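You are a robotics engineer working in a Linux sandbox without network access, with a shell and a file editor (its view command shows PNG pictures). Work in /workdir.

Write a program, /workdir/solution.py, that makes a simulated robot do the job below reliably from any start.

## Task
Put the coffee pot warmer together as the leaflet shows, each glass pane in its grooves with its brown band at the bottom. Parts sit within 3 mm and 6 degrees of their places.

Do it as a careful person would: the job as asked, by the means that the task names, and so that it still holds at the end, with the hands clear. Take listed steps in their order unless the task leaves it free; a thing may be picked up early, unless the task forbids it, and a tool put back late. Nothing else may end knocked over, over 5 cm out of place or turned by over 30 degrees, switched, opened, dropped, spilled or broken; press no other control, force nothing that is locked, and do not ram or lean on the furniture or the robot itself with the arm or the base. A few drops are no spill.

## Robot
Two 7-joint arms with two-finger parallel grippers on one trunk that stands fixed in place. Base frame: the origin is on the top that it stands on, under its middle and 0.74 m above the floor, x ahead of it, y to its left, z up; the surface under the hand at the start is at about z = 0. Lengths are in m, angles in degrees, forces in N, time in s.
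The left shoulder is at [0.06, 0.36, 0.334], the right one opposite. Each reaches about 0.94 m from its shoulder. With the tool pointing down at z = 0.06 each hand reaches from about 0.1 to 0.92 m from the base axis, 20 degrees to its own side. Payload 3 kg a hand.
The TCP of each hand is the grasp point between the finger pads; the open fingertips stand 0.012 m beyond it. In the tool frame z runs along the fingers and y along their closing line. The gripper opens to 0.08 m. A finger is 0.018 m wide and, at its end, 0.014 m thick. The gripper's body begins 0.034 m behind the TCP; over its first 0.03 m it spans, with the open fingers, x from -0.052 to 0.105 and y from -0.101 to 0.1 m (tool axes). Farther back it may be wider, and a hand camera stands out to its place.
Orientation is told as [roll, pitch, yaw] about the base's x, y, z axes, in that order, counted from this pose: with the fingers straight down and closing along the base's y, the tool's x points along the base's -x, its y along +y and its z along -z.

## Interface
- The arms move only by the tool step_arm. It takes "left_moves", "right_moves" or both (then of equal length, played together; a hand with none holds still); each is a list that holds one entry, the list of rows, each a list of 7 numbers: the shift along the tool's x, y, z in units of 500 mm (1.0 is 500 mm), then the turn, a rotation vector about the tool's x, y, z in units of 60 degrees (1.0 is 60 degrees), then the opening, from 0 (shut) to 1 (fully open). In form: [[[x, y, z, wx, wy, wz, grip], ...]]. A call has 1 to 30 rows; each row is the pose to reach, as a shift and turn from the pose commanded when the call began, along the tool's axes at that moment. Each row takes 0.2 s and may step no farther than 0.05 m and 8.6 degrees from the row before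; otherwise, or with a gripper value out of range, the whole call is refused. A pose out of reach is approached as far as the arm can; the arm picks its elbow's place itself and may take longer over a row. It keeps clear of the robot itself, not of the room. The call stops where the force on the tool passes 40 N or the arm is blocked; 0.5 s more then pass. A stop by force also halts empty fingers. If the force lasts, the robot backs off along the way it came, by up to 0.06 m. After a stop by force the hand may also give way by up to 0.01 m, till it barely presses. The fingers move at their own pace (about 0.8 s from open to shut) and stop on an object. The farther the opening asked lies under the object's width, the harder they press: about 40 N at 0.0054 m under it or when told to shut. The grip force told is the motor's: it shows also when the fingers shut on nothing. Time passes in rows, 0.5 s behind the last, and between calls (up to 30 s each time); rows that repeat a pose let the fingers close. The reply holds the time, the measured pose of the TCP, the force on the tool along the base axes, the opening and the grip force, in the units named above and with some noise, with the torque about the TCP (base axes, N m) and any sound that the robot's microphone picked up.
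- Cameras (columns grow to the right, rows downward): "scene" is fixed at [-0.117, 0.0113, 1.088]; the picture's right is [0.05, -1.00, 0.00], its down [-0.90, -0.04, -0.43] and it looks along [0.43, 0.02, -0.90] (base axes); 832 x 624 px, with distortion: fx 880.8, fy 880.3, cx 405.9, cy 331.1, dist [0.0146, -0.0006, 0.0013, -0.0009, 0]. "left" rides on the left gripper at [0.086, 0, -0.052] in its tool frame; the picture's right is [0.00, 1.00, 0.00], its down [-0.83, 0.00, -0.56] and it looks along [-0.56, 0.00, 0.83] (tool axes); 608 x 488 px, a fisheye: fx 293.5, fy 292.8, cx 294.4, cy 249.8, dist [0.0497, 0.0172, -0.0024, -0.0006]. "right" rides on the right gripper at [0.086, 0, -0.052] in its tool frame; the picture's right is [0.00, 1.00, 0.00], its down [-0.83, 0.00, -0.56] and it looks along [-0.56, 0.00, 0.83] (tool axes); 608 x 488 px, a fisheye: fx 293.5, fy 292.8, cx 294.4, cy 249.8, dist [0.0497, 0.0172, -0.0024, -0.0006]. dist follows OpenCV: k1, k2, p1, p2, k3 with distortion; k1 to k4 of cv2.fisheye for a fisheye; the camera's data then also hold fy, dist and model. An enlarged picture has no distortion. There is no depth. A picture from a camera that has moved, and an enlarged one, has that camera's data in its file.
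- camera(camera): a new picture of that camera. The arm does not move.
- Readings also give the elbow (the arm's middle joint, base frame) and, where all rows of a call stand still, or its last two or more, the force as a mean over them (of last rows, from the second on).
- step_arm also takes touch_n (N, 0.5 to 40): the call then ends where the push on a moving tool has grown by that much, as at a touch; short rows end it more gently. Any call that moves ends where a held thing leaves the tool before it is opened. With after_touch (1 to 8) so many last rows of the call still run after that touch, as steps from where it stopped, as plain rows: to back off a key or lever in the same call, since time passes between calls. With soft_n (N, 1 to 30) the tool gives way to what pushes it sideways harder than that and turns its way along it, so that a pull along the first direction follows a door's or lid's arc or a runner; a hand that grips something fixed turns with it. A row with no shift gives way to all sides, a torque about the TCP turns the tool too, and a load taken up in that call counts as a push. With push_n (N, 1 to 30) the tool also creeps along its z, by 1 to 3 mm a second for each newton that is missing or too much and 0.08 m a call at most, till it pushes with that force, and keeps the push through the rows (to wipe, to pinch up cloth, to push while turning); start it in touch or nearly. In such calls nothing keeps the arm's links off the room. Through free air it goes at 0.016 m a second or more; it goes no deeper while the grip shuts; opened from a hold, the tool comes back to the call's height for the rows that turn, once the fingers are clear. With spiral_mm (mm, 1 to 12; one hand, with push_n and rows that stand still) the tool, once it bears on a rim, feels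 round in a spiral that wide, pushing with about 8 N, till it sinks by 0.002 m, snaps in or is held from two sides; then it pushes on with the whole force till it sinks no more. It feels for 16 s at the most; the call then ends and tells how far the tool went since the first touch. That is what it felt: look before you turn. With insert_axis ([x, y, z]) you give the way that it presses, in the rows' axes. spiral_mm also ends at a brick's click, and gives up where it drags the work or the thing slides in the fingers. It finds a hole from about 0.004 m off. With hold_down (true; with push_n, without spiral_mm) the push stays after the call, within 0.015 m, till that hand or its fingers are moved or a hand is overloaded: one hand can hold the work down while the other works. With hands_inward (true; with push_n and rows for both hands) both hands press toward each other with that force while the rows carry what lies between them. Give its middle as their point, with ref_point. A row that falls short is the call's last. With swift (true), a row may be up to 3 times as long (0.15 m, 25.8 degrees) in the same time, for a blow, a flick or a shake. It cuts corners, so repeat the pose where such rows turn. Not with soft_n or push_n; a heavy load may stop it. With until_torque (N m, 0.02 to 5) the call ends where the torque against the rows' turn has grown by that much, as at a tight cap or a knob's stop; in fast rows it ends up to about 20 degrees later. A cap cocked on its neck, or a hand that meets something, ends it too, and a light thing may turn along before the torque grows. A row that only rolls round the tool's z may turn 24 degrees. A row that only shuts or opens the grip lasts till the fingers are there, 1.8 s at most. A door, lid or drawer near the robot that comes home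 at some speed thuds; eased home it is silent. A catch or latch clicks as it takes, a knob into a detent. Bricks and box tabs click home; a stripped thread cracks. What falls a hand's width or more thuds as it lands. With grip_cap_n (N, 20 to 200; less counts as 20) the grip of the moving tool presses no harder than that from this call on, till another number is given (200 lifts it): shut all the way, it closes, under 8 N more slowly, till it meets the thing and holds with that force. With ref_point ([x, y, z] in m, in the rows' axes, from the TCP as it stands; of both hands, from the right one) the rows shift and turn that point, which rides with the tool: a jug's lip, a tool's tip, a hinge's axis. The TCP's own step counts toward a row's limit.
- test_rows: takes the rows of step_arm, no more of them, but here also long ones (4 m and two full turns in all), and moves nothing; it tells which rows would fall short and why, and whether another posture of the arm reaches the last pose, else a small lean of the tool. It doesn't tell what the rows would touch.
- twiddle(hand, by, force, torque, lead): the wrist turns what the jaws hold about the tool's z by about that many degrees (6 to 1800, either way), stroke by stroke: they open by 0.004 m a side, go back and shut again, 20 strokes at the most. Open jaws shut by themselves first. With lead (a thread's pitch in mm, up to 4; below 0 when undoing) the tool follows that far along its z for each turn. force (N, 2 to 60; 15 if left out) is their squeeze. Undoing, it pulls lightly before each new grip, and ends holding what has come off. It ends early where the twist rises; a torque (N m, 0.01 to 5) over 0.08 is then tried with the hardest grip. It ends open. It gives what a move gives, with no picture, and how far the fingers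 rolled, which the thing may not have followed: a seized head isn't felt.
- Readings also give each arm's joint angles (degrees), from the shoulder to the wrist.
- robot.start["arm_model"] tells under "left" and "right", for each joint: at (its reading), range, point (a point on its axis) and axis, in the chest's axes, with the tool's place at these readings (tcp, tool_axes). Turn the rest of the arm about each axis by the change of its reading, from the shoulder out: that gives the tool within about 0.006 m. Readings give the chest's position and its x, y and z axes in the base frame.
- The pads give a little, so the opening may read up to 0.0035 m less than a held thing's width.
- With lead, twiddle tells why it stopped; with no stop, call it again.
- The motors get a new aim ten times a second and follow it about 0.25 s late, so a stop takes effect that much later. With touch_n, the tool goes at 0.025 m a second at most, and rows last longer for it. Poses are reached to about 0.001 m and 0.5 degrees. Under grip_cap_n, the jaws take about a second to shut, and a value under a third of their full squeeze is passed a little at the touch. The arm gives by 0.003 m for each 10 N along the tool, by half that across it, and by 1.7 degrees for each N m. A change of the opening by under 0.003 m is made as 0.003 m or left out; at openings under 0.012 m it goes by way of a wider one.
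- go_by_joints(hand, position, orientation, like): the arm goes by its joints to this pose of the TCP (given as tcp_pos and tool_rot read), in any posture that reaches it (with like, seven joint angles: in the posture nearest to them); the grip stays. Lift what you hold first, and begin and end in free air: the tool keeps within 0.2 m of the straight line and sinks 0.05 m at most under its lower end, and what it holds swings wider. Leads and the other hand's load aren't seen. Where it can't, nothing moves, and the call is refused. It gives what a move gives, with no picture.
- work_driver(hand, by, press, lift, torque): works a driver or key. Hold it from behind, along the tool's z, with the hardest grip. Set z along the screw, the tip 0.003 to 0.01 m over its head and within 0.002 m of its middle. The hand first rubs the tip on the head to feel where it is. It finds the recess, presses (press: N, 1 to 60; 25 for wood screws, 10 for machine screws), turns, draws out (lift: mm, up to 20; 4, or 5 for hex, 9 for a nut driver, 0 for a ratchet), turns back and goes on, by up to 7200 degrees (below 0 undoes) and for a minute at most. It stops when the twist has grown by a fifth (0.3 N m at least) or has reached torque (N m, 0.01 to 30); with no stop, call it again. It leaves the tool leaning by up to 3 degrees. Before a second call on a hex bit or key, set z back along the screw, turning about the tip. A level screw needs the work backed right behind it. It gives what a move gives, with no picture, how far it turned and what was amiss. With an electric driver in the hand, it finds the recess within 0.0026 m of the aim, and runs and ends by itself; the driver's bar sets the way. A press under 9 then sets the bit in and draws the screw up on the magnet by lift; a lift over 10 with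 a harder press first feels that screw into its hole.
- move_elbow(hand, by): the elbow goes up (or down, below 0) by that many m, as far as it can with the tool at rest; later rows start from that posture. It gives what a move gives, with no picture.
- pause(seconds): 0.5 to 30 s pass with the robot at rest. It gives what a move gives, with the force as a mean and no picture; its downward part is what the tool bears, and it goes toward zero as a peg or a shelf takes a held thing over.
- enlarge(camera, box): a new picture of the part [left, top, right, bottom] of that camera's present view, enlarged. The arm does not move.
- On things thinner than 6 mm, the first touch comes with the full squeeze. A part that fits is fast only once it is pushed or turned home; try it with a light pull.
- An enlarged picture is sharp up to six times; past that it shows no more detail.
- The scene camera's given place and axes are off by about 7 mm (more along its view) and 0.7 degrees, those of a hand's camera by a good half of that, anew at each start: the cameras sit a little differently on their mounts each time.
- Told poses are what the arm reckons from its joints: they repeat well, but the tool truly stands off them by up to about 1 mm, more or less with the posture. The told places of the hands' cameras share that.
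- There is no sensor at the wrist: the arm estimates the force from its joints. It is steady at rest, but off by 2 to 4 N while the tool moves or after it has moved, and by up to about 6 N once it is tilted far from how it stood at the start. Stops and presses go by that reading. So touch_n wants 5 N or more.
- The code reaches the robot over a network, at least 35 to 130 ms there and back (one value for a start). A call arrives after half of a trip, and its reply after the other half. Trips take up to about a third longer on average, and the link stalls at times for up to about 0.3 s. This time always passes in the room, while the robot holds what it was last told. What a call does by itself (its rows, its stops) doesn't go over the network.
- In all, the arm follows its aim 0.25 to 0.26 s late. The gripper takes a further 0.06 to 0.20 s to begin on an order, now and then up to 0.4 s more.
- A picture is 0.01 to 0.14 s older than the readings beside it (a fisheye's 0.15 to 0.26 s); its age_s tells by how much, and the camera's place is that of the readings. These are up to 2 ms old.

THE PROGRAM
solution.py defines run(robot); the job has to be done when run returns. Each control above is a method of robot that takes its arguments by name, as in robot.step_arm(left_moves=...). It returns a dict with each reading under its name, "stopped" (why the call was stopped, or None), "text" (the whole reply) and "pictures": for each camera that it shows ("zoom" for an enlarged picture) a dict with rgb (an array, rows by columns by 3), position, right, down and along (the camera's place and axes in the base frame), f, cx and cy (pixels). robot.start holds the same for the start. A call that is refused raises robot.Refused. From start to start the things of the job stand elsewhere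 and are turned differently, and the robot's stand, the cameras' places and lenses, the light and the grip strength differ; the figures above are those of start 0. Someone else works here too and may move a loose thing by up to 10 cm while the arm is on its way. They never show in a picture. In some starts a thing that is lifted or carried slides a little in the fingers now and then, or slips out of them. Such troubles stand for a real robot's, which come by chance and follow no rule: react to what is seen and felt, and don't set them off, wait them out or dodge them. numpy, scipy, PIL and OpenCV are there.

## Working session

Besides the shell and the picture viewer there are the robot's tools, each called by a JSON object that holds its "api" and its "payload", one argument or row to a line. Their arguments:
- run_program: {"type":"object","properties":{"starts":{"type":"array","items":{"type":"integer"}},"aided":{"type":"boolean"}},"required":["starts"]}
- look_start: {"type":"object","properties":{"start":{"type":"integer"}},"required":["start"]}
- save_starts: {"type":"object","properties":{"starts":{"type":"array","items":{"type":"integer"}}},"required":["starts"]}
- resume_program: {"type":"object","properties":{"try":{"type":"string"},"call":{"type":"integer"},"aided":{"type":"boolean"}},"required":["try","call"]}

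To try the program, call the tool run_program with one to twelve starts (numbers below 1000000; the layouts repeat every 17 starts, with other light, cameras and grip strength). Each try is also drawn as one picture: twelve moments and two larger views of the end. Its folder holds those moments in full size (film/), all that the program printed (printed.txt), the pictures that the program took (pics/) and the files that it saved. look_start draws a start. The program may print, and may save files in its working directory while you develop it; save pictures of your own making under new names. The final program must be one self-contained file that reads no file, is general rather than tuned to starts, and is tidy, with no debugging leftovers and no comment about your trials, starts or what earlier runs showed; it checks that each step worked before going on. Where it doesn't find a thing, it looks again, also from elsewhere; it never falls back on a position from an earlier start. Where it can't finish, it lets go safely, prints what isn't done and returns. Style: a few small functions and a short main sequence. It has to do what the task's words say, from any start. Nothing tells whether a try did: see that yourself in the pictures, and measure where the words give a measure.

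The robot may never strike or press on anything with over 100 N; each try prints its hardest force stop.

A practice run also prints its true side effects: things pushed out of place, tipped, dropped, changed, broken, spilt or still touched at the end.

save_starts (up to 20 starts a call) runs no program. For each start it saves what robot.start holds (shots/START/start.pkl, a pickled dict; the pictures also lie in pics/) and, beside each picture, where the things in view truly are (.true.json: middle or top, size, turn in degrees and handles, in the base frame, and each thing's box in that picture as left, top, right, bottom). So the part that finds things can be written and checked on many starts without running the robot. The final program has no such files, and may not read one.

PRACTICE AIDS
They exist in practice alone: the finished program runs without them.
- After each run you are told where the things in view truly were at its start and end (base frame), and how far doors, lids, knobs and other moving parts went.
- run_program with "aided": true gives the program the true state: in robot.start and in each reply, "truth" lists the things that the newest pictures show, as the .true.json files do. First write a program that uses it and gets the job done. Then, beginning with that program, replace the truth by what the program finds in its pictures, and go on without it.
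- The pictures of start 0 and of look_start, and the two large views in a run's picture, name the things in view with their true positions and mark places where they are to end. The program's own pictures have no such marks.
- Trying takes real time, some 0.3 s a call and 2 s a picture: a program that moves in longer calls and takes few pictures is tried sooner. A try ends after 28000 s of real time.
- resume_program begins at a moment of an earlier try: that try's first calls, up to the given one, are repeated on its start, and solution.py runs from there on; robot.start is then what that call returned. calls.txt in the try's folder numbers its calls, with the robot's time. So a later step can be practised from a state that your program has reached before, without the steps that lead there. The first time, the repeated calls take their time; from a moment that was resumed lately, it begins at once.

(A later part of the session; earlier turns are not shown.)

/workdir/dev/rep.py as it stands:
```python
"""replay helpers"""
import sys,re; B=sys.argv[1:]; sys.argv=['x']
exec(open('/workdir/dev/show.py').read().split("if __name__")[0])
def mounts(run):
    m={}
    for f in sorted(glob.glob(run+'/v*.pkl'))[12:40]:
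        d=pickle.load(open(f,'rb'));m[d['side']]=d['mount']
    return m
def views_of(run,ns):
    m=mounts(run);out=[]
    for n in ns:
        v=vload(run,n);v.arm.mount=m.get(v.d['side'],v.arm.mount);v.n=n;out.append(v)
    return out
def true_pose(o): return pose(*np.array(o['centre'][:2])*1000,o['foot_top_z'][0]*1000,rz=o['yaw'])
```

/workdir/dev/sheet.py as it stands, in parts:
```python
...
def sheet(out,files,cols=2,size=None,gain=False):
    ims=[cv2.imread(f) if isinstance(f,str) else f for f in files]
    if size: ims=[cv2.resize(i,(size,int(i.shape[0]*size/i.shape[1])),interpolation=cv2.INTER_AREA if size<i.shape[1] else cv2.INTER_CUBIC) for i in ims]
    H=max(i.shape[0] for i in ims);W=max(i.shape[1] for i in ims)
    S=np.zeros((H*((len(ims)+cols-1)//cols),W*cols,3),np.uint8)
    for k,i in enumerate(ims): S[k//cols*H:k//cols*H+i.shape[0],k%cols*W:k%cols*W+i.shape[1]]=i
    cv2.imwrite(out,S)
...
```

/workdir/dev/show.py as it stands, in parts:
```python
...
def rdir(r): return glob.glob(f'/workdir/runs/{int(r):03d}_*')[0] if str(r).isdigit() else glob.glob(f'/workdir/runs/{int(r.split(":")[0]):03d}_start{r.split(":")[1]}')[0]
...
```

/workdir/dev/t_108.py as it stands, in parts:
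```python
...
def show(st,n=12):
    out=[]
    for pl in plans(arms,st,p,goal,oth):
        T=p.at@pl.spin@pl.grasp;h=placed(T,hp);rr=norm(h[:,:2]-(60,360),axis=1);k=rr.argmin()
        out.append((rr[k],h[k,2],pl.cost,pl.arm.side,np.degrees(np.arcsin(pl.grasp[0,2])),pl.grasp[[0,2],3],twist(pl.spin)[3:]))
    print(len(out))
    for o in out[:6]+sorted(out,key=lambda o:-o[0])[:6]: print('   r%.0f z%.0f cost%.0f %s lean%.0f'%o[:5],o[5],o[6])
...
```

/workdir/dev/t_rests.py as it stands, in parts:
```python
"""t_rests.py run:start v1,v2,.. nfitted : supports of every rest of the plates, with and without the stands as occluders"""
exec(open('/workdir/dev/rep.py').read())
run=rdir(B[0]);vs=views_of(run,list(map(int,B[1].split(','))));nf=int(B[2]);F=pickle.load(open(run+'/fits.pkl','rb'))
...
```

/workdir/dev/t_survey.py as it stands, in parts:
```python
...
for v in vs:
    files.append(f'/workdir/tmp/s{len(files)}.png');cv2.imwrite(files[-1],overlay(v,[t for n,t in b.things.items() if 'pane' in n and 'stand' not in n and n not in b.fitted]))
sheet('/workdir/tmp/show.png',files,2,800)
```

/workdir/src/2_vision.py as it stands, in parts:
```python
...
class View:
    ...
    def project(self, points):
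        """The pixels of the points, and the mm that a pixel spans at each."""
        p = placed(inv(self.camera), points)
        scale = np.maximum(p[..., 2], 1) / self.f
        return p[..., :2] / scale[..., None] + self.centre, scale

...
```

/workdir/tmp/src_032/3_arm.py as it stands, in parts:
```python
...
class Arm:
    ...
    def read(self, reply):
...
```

```bash
cd /workdir; for s in 103:324 104:263 105:340 108:261; do d=runs/034_start${s%:*}; echo == $d; awk -v c="c${s#*:}]" 'index($0,c){f=1} f' $d/log.txt | grep -E "search (long pane 2|short pane 1)|TOOK|TROUBLE|settle (long pane 2|short pane 1)|fingers" | sed 's/np.float64//g' | cut -c1-150 | head -19; done
```

```text
== runs/034_start103
[644s c325] TROUBLE the long pane 2 slipped out of the fingers
[696s c353]   search long pane 2 0.72 at[277.69 -28.98   6.04  89.81] err[ 6.6  1.  -8. ] tilt0
[696s c353]   search long pane 2 0.60 at[272.16 -22.73   6.17  89.93] err[ 3.8  7.3 -7.9] tilt0
[696s c353]   search long pane 2 0.45 at[ 373.49  132.15   17.99 -154.23] err[-16.8 -31.3  22.3] tilt90
[696s c353]   search long pane 2 0.49 at[ 369.49  145.7    22.14 -118.11] err[-24.5  -5.8   0.1] tilt90
[696s c353]   search long pane 2 0.54 at[298.07 -46.4    2.   -66.53] err[ -5.8 -18.6 -46. ] tilt0
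[696s c353]   search short pane 1 0.75 at[303.66 158.87   5.95 -72.88] err[ 1.8  0.9 -0.1] tilt0
[745s c361]   v57 settle long pane 2 0.80 d[ 2.92  8.17  0.21  1.08 -0.01  0.13] err[-1.   4.  -8.1] tilt0
[749s c364]   v58 settle long pane 2 0.79 d[-0.   -0.    0.    0.   -0.    0.03] err[-1.   3.9 -8.1] tilt0
[755s c369] TOOK long pane 2 ('left', (6.7), (180.0), array([ 0.,  0., 68.,  0., -0.,  0.]))
[760s c372]   v59 find_in_fingers long pane 2 0.59 d[ 0.15 -0.95  0.15 -0.27 -0.01 -0.41] err[-0.5  4.3 -7.8] tilt0
[765s c376]   v60 find_in_fingers long pane 2 0.52 d[ -0.96  -0.85 -13.52  -0.28   0.12  -0.3 ] err[ -0.4   4.9 -22.1] tilt0
[775s c383]   v61 find_in_fingers long pane 2 0.59 d[ 0.33 -0.81  0.32 -0.23 -0.03 -0.35] err[-0.3  3.5 -7.2] tilt0
[780s c387]   v62 find_in_fingers long pane 2 0.53 d[ -0.43  -1.02 -13.54  -0.25  -0.11  -0.32] err[ -0.3   4.6 -21.4] tilt0
[792s c394]   v63 find_in_fingers long pane 2 0.55 d[ 0.1  -0.62  0.27  0.05 -0.06 -0.62] err[ -0.3  10.  -11. ] tilt15
[797s c398]   v64 find_in_fingers long pane 2 0.53 d[ 0.15 -0.97 -0.34 -0.28 -0.01 -0.25] err[ -1.1   9.4 -11. ] tilt15
[808s c405]   v65 find_in_fingers long pane 2 0.49 d[-1.59 -0.77 -0.79 -0.21 -0.23 -0.39] err[ -1.   17.3 -16.4] tilt33
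[813s c409]   v66 find_in_fingers long pane 2 0.45 d[-1.73 -0.96 -1.39 -0.27 -0.21 -0.38] err[ -0.8  16.8 -17.1] tilt33
[824s c416]   v67 find_in_fingers long pane 2 0.52 d[-0.42 -1.05 -4.95 -0.28 -0.16 -0.41] err[ -0.7  16.4 -21.1] tilt34
== runs/034_start104
[472s c264] TROUBLE the long pane 2 slipped out of the fingers
[525s c294]   search long pane 2 0.38 at[ 378.34  186.68    5.83 -166.71] err[-53.2  28.7  17.7] tilt90
[525s c294]   search long pane 2 0.38 at[384.62 146.85   6.03 106.05] err[-44.8 -12.6  17.9] tilt90
[525s c294]   search long pane 2 0.36 at[350.17 136.76  17.97 103.27] err[-60.8 -16.8  22.6] tilt90
[525s c294]   search long pane 2 0.53 at[465.62 168.28  21.77 -56.98] err[ 2.1 -1.4 -0.2] tilt90
[525s c294]   search long pane 2 0.42 at[ 103.5  -271.46    1.99   93.66] err[-138.4 -221.3  -46. ] tilt0
[525s c294]   search short pane 1 0.74 at[377.67 166.71   6.   102.88] err[ 0.5 -0.3 -0. ] tilt0
[562s c299]   search long pane 2 0.37 at[ 378.37  186.61    5.83 -166.7 ] err[-53.2  28.6  17.7] tilt90
[562s c299]   search long pane 2 0.39 at[ 378.8   185.26    5.85 -162.2 ] err[-53.9  30.7  17.3] tilt90
[562s c299]   search long pane 2 0.72 at[-50.67 141.26  18.    86.23] err[-300.2  172.1   -2.9] tilt0
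[562s c299]   search long pane 2 0.61 at[469.53 155.29  21.81 -57.13] err[  5.9 -14.2  -0.2] tilt90
[562s c299]   search long pane 2 0.00 at[0. 0. 2. 0.] err[-270.   -3.  -46.] tilt0
[562s c299] TROUBLE the long pane 2 cannot be stood up again
[632s c325]   search long pane 2 0.43 at[389.52 150.32   5.94 106.6 ] err[-42.7 -10.1  17.9] tilt90
[632s c325]   search long pane 2 0.45 at[ 379.93  178.44    5.83 -167.15] err[-52.5  24.4  17.2] tilt90
[632s c325]   search long pane 2 0.38 at[344.81 136.22  17.98 101.66] err[-63.6 -16.6  20.3] tilt90
[632s c325]   search long pane 2 0.52 at[465.42 168.5   21.73 -57.09] err[ 1.8 -1.1 -0.3] tilt90
[632s c325]   search long pane 2 0.40 at[ 105.31 -274.11    2.03   93.67] err[-136.6 -224.   -46. ] tilt0
[632s c325]   search short pane 1 0.72 at[376.92 166.14   6.   102.14] err[ 0.  -0.8 -0.1] tilt0
== runs/034_start105
[643s c341] TROUBLE the short pane 1 slipped out of the fingers
[696s c371]   search short pane 1 0.64 at[344.29  92.04   5.95 101.84] err[ 1.9 -1.  -0.1] tilt0
[696s c371]   search short pane 1 0.60 at[349.14  92.32   5.92 -79.28] err[ 4.4 -1.2 -0.2] tilt0
[696s c371]   search short pane 1 0.38 at[382.85 107.14  17.97 -75.36] err[20.6 10.   4.9] tilt0
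[696s c371]   search short pane 1 0.53 at[409.03 244.86  22.01   4.19] err[-4.8 11.1 20. ] tilt90
[696s c371]   search short pane 1 0.76 at[ 420.72  165.27    2.05 -124.43] err[ 0.4 -0.9  0. ] tilt90
[735s c376]   v59 settle short pane 1 0.71 d[-0.8  -1.68 -0.05  0.02 -0.22  0.  ] err[ 1.4 -0.9 -1.6] tilt90
[735s c376] TOOK short pane 1 None
[735s c376] TROUBLE the short pane 1 cannot be reached
[785s c402]   search short pane 1 0.67 at[344.29  92.29   5.91 101.81] err[ 1.9 -0.8 -0.1] tilt0
[785s c402]   search short pane 1 0.59 at[349.04  92.6    5.91 -79.17] err[ 4.3 -0.9 -0.2] tilt0
[785s c402]   search short pane 1 0.38 at[428.81 219.73  18.   -75.8 ] err[-10.1  15.6  41.6] tilt90
[785s c402]   search short pane 1 0.52 at[408.97 245.15  21.96   4.15] err[-4.9 11.3 20. ] tilt90
[785s c402]   search short pane 1 0.75 at[ 420.92  165.58    1.89 -124.58] err[ 0.8 -0.6 -0.1] tilt90
[823s c407]   v64 settle short pane 1 0.72 d[-0.22 -1.63 -0.56  0.02 -0.16  0.  ] err[ 1.2 -1.1 -1.8] tilt90
[823s c407] TOOK short pane 1 None
[823s c407] TROUBLE the short pane 1 cannot be reached
[873s c433]   search short pane 1 0.62 at[343.86  95.     5.97 101.9 ] err[ 1.5  1.9 -0.1] tilt0
[873s c433]   search short pane 1 0.52 at[336.64  90.45   5.93 101.87] err[-1.8 -1.8 -0.3] tilt0
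== runs/034_start108
[486s c262] TROUBLE the long pane 2 slipped out of the fingers
[538s c290]   search long pane 2 0.42 at[329.29 257.75   6.15 152.28] err[-46.4  26.4  25.1] tilt112
[538s c290]   search long pane 2 0.47 at[333.15 266.09   5.9  -23.  ] err[-44.3  30.6  24.6] tilt112
[538s c290]   search long pane 2 0.43 at[ 403.27  218.48   17.98 -101.81] err[ 5.3 -6.6 27.9] tilt112
[538s c290]   search long pane 2 0.64 at[280.93 232.25  21.79 117.82] err[-84.8  32.6   6.8] tilt112
[538s c290]   search long pane 2 0.49 at[345.19 244.46   1.98  54.27] err[  1.1   0.8 -13. ] tilt112
[538s c290]   search short pane 1 0.73 at[ 229.63  280.87    5.94 -107.83] err[-0.3  0.9 -0.1] tilt0
[584s c298]   v47 settle long pane 2 0.47 d[ 4.07  0.21 -0.61 -0.    0.15  0.  ] err[-88.9  33.3   7. ] tilt112
[591s c302]   v48 settle long pane 2 0.55 d[ 2.66 -1.34 -0.46 -0.01 -0.06 -0.01] err[-86.3  33.    5.7] tilt112
[597s c305]   v49 settle long pane 2 0.52 d[-2.35  0.17 -0.33 -0.04 -0.02  0.02] err[-88.4  34.1   5.9] tilt112
[605s c311] TROUBLE the fingers did not close on the long pane 2
[644s c334]   search long pane 2 0.44 at[ 555.74 -116.67    6.13   95.08] err[ 286.  -187.6   -7.9] tilt0
[644s c334]   search long pane 2 0.39 at[ 547.61 -115.7     5.94   90.37] err[ 280.5 -186.7   -8.2] tilt0
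[644s c334]   search long pane 2 0.37 at[ 295.58  261.41   18.06 -158.56] err[-104.3   39.8   38.5] tilt90
[644s c334]   search long pane 2 0.53 at[ 305.02  264.     22.24 -124.05] err[-95.8  50.7  20.3] tilt90
[644s c334]   search long pane 2 0.86 at[368.53 262.29   1.68  46.75] err[ 1.  -1.6 -0.3] tilt90
[644s c334]   search short pane 1 0.73 at[275.72 301.49   5.91 -84.26] err[ 0.4  0.5 -0.1] tilt0
[691s c342]   v54 settle long pane 2 0.83 d[ 1.48 -0.62 -2.24  0.01  0.23  0.  ] err[-0.2  0.9 -1. ] tilt90
[696s c346]   v55 settle long pane 2 0.86 d[-0.47  0.15 -0.98 -0.02 -0.08  0.02] err[-1.3  0.9 -0.8] tilt90
```

```bash
cd /workdir; export OMP_NUM_THREADS=1; cat > dev/crop.py <<'E'
"""crop.py x y half run:start:n,n.. ... : crops round a table point"""
exec(open('/workdir/dev/rep.py').read())
files=[]
for a in B:
    r,s,ns,x,y=a.split(':');run=rdir(r+':'+s)
    for v in views_of(run,list(map(int,ns.split(',')))):
        uv,sc=v.project(np.array([[float(x),float(y),20.]]));h=int(110/sc[0]);u,w=uv[0].astype(int)
        im=cv2.copyMakeBorder(v.raw[...,::-1],900,900,900,900,cv2.BORDER_CONSTANT)[w+900-h:w+900+h,u+900-h:u+900+h]
        im=cv2.resize(im,(600,600),interpolation=cv2.INTER_CUBIC);cv2.putText(im,f'{s} v{v.n} {sc[0]:.2f}mm/px',(10,30),0,.9,(0,255,255),2)
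        files.append(f'/workdir/tmp/s{len(files)}.png');cv2.imwrite(files[-1],im)
sheet('/workdir/tmp/show.png',files,3,600)
E
python dev/crop.py 34:103:53,54,55:370:180 34:104:43,44,45:410:170 34:108:43,44,45:330:250
```

```text
(no output)
```

View /workdir/tmp/show.png

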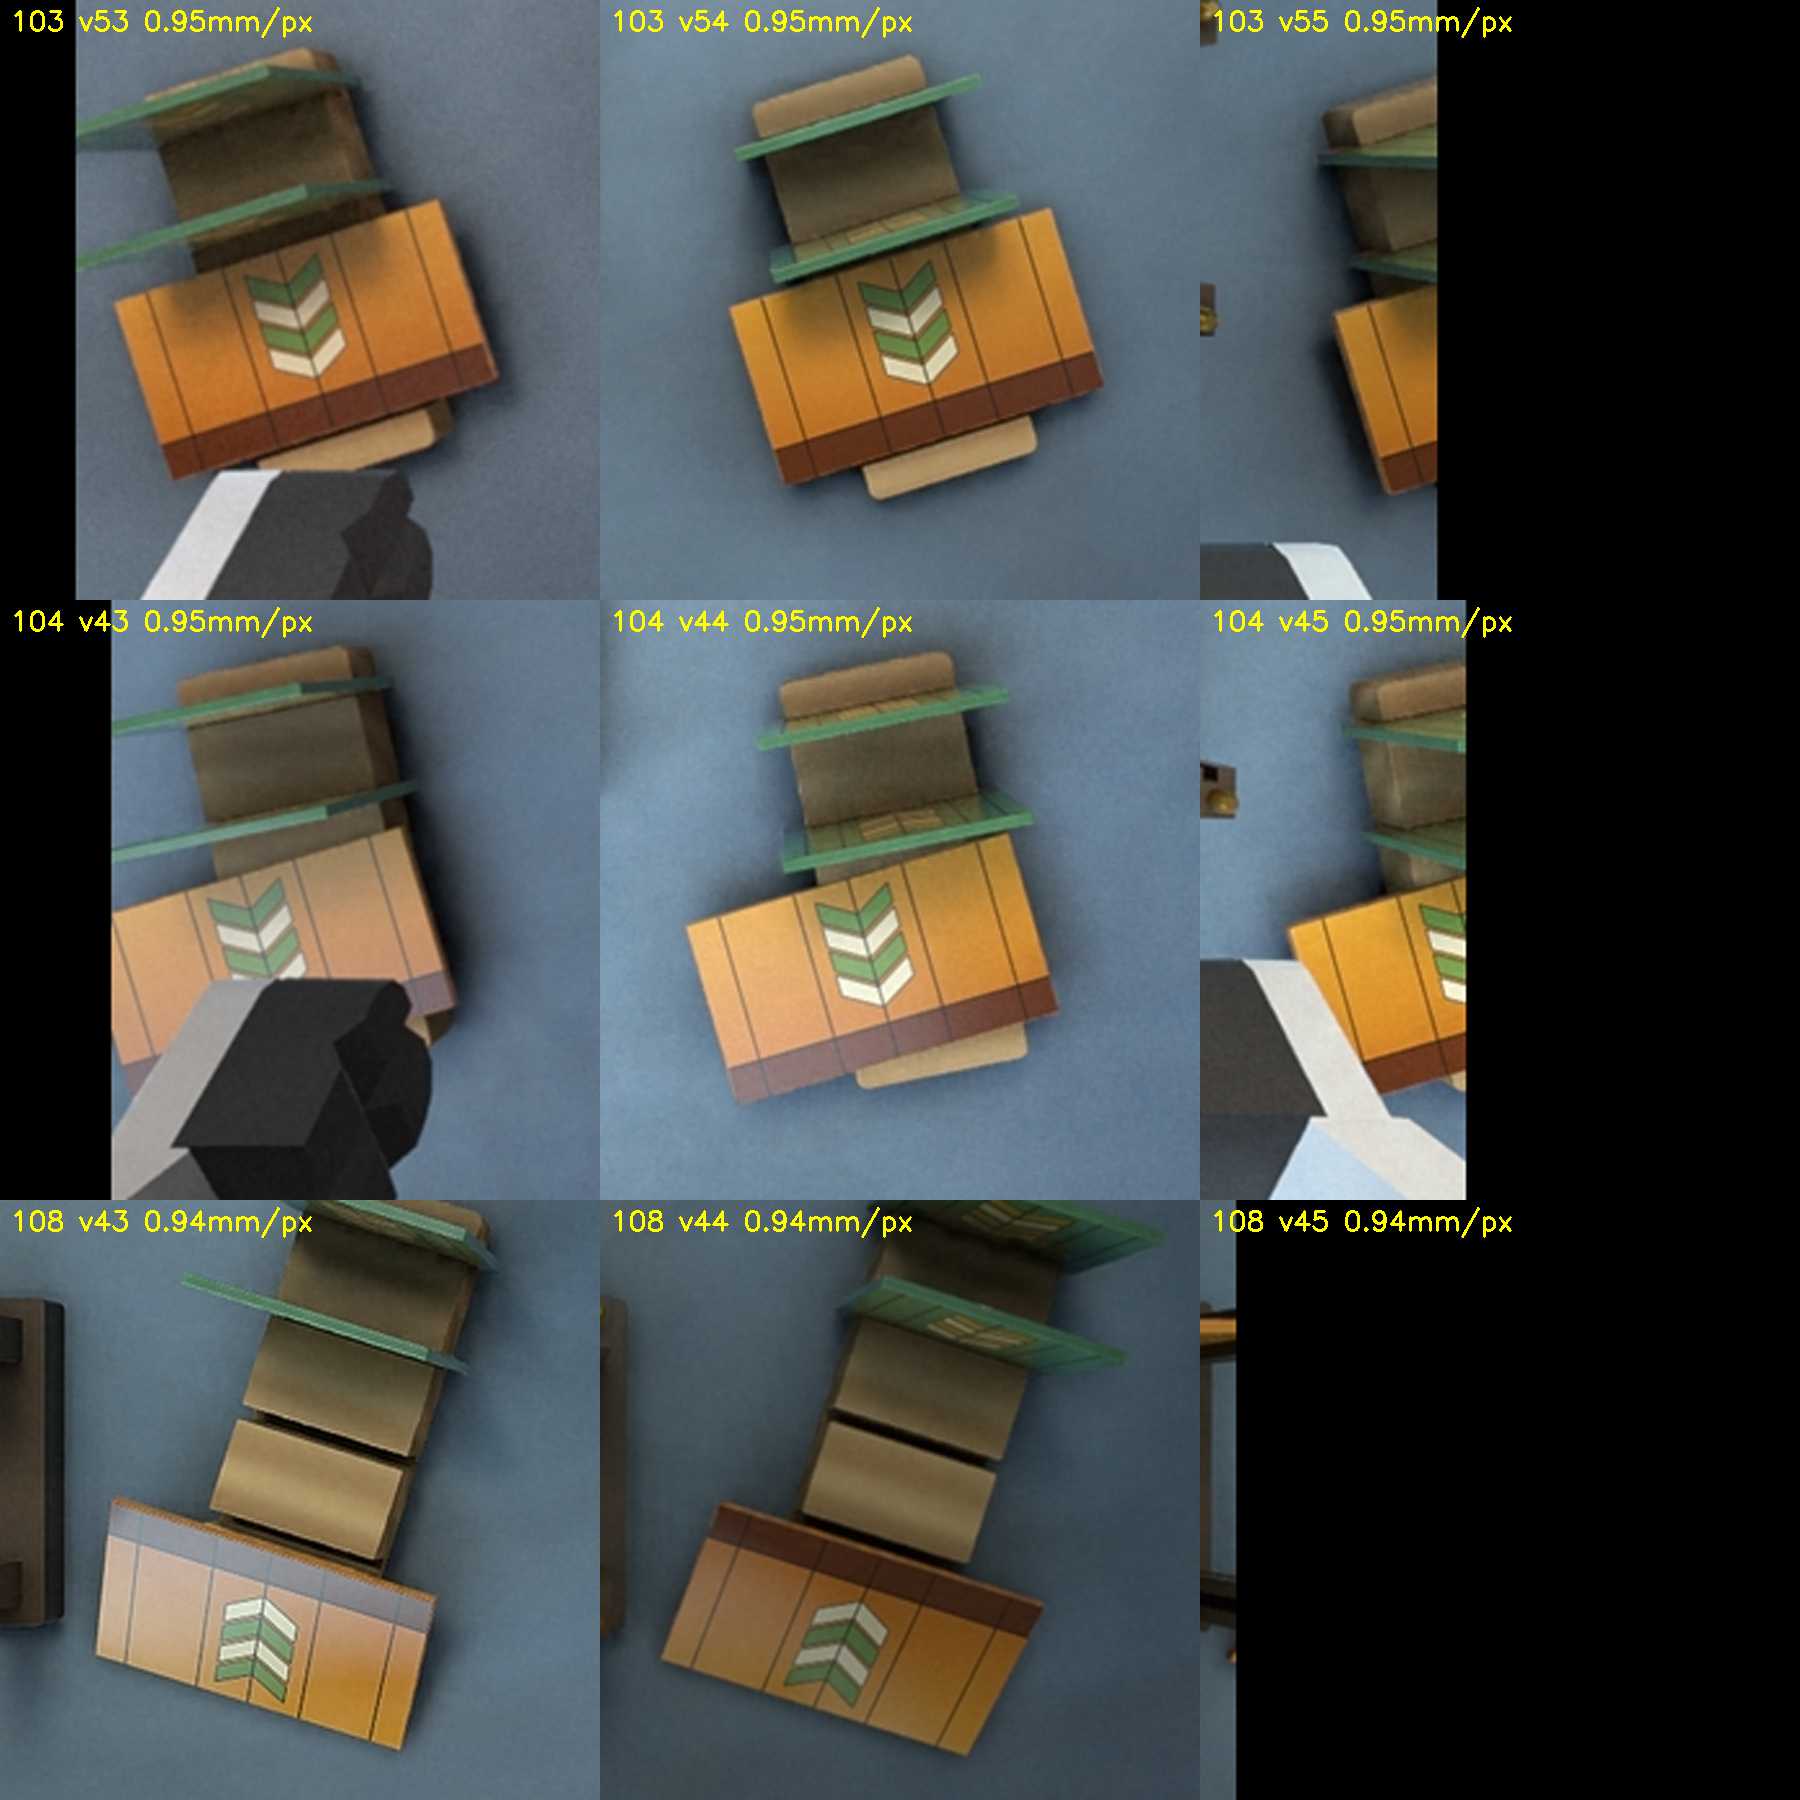

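```bash
cd /workdir; cat dev/t_plan.py | head -40; cat dev/t_108.py; awk '/c390\]/{f=1} f' runs/034_start108/log.txt | head -16 | cut -c1-220;  awk '/c485\]/{f=1} f' runs/034_start105/log.txt | head -16 | cut -c1-220; grep -E "TOOK|hand" runs/025_start84/log.txt runs/026_start79/log.txt | sed 's/np.float64//g' | cut -c1-170
```

```text
exec(open('/workdir/dev/off.py').read())
class R: pass
def world(s):
    truth=all_truth(s);things=make_things();used=[]
    for n,t in things.items():
        o=next(o for o in truth if KEY[n.rstrip(' 12')] in o['name'] and not any(o['name']==u['name'] and norm(np.subtract(o['centre'],u['centre']))<.01 for u in used));used.append(o)
        t.at=pose(*np.array(o['centre'][:2])*1000,o['foot_top_z'][0]*1000,rz=o['yaw']+(90 if n=='bar stand' else 0))
    things['pane stand']=make_pane_stand([t for n,t in things.items() if 'pane' in n]);return things
if __name__=='__main__':
  for s in map(int,sys.argv[1:]):
    r=R();r.start=pickle.load(open(f'/workdir/shots/{s}/start.pkl','rb'));arms=[Arm(r,'left',{}),Arm(r,'right',{})];things=world(s);fix=make_robot();out=[];t0=time.time()
    def desc(b): lean=np.degrees(np.arccos(-b.grasp[2,2]));return f'{b.arm.side[0]}{b.cost:.0f}'+(f'/{lean:.0f}°' if lean>1 else '')+(f'x{abs(b.grasp[0,3]):.0f}' if abs(b.grasp[0,3])>5 else '')+('T' if abs(b.spin[0,1])>.1 and 'bar' in st.part else '')
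    start={n:t.at for n,t in things.items()}
    for st in STEPS:
        p=things[st.part];oth=[t for t in things.values() if t is not p];goal=things['base'].at@st.goal
        pl=list(islice(plans(arms,st,p,goal,oth),1))
        o=desc(pl[0]) if pl else '-'
        if not pl or pl[0].cost>15:
            pl=list(islice(plans(arms,replace(st,leans=LEANS),p,raised(p.at,100),[t.put(start[t.name]) for t in oth]),1));o=st.part.upper()+f'({o}; early {desc(pl[0]) if pl else None})'
        out.append(o);p.at=goal
    print(s,' '.join(out),f'{time.time()-t0:.0f}s',flush=True)
exec(open('/workdir/dev/t_plan.py').read().split("if __name__")[0])
r=R();r.start=pickle.load(open('/workdir/shots/6/start.pkl','rb'));arms=[Arm(r,'left',{}),Arm(r,'right',{})];things=world(6)
for st in STEPS[:6]: things[st.part].at=things['base'].at@st.goal
st=STEPS[6];p=things[st.part];p.at=pose(228.6,280.7,6,rz=72.3);oth=[t for t in things.values() if t is not p];goal=things['base'].at@st.goal
hp=hand_points(17)
def show(st,n=12):
    out=[]
    for pl in plans(arms,st,p,goal,oth):
        T=p.at@pl.spin@pl.grasp;h=placed(T,hp);rr=norm(h[:,:2]-(60,360),axis=1);k=rr.argmin()
        out.append((rr[k],h[k,2],pl.cost,pl.arm.side,np.degrees(np.arcsin(pl.grasp[0,2])),pl.grasp[[0,2],3],twist(pl.spin)[3:]))
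    print(len(out))
    for o in out[:6]+sorted(out,key=lambda o:-o[0])[:6]: print('   r%.0f z%.0f cost%.0f %s lean%.0f'%o[:5],o[5],o[6])
show(st)

[805s c390] TOOK long pane 2 ('left', np.float64(5.6), np.float64(0.0), array([ 50.9 ,  10.3 ,  33.95, -90.  ,  -0.  ,   0.  ]))
[811s c392] test: right hand would fall short: row 22, 23, 24 (row 22: the arm would meet the other arm; short by 0.003 m and 2.0 degrees; another posture of the arm reaches the last pose)
[811s c393] test: right hand would fall short: row 21, 22, 23, 24 (row 21: the arm would meet the other arm; short by 0.008 m and 5.0 degrees; another posture of the arm reaches the last p
[811s c394] test: right hand would fall short: row 22, 23, 24 (row 22: the arm would meet the other arm; short by 0.026 m and 168.0 degrees; another posture of the arm reaches the last pos
[811s c395] test: right hand would fall short: row 22, 23, 24 (row 22: the arm would meet the other arm; short by 0.016 m and 145.0 degrees; no clear posture reaches the last pose from her
[811s c395] TOOK long pane 2 None
[811s c395] TROUBLE the long pane 2 cannot be reached
[826s c398]   v63 find_in_fingers long pane 2 0.29 d[-0.   -0.06 -0.42 -0.22  0.86 -0.01] err[-1.4 -0.9  9.2] tilt89
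[826s c398] TROUBLE the long pane 2 is not seen in the fingers
[833s c400]     move True z11.9 off[ 0.61 -0.08  1.68] goal F[-2.3, 1.9, 6.0] w67.0
[836s c402] grip left 80 -> 79.9 F0.1 at[421.6 292.   13.6]
[838s c404] elbow [  8.8   9.2   1.5 160.8  -1.1  10.1  71.5]
[877s c427]   search base 0.73 at[315.35  68.4    0.26  89.89] 
[877s c427]   search frame 0.80 at[ 441.95 -211.13    0.26   -5.98] err[ 0.9 -2.1  0.3] tilt0
[877s c427]   search leaflet 0.78 at[646.62  33.24  -0.   -89.63] 
[877s c427]   search bar stand 0.72 at[ 275.36 -121.49    0.2   179.64] err[ 0.4 -1.5  0.2] tilt0
[1033s c485] TOOK short pane 1 ('left', np.float64(14.1), np.float64(0.0), array([ 31.52,  13.11,  33.95, -89.64,   9.42,  -9.42]))
[1054s c492]   v77 settle short pane 1 0.36 d[-0.23 -0.83 -0.28 -0.49 -0.06  0.15] err[ 3.2  6.8 -0.2] tilt1
[1054s c492] TROUBLE the short pane 1 is no longer where it was
[1071s c499]   v78 find_in_fingers short pane 1 0.18 d[ 2.15 -0.61  0.32  1.94  1.1   0.06] err[-1.1  1.   9.1] tilt89
[1071s c499] TROUBLE the short pane 1 is not seen in the fingers
[1078s c501] STOP step_arm stopped in row 3 (left hand): the held thing left the tool; the commanded pose is now the measured one | []
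[1078s c501]     move False z17.8 off[ 0.58 -0.31  0.02] goal[ 0.58 -0.31  2.96] F[-0.8, 1.7, 2.6] w45.8 q[ -12.2   24.2   26.   150.  -104.8   13.9  -60.9]
[1080s c503] grip left 80 -> 79.7 F0.1 at[385.5 197.1  17.7]
[1083s c506] elbow [-13.2  11.6  27.7 157.2 -82.7   9.1 -80.3]
[1092s c509] real 1992s cpu 553s
runs/025_start84/log.txt:[685s c79] TOOK long pane 1 ('right', (12.9), (0.0), array([-50.9 ,  10.3 ,  33.95,   0.  , 127.28, 127.28]))
runs/025_start84/log.txt:[718s c96] STOP step_arm stopped in row 11 (left hand): the force on the tool passed its limit at 51 N (the readings are from after the stop) (ha
runs/025_start84/log.txt:[723s c99] TOOK long pane 1 ('left', (7.6), (0.0), array([25.,  0., 68.,  0., -0.,  0.]))
runs/025_start84/log.txt:[800s c143] TOOK short pane 2 ('left', (7.1), (0.0), array([ 30.9 ,  10.3 ,  33.95, -90.  ,  -0.  ,   0.  ]))
runs/025_start84/log.txt:[842s c164] TOOK short pane 2 ('right', (15.4), (180.0), array([13.72,  0.  , 70.99,  0.  , 35.  ,  0.  ]))
runs/025_start84/log.txt:[905s c200] TOOK frame ('left', (11.2), (0.0), array([-21.22,  45.5 ,  17.12, -37.42,   0.  , 176.07]))
runs/025_start84/log.txt:[958s c238] TOOK long bar ('left', (4.3), (0.0), array([ 57.3,   9.8,   8.9, -90. ,  -0. ,   0. ]))
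runs/025_start84/log.txt:[992s c255] STOP step_arm stopped in row 12 (left hand): the force on the tool passed its limit at 50 N (the readings are from after the stop) (h
runs/025_start84/log.txt:[997s c258] TOOK long bar ('right', (6.7), (180.0), array([24.8,  0. , 15. ,  0. , -0. ,  0. ]))
runs/025_start84/log.txt:[1038s c287] TOOK short bar None
runs/026_start79/log.txt:[516s c76] TOOK long pane 2 ('left', (4.3), (0.0), array([ 50.9 ,  10.3 ,  33.95, -90.  ,  -0.  ,   0.  ]))
runs/026_start79/log.txt:[550s c93] STOP step_arm stopped in row 11 (left hand): the force on the tool passed its limit at 46 N (the readings are from after the stop) (ha
runs/026_start79/log.txt:[555s c96] TOOK long pane 2 ('right', (7.5), (180.0), array([25.,  0., 68.,  0., -0.,  0.]))
runs/026_start79/log.txt:[608s c134] TOOK short pane 1 ('right', (14.9), (0.0), array([-30.9 ,  10.3 ,  33.95,   0.  , 127.28, 127.28]))
runs/026_start79/log.txt:[649s c154] TOOK short pane 1 ('left', (14.6), (180.0), array([-13.72,   0.  ,  70.99, -54.13,   0.  , 171.67]))
runs/026_start79/log.txt:[693s c186] TOOK frame ('left', (5.7), (180.0), array([  0. ,  45.5,  14.5,   0. ,  -0. , 180. ]))
runs/026_start79/log.txt:[729s c212] TOOK long bar None
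```

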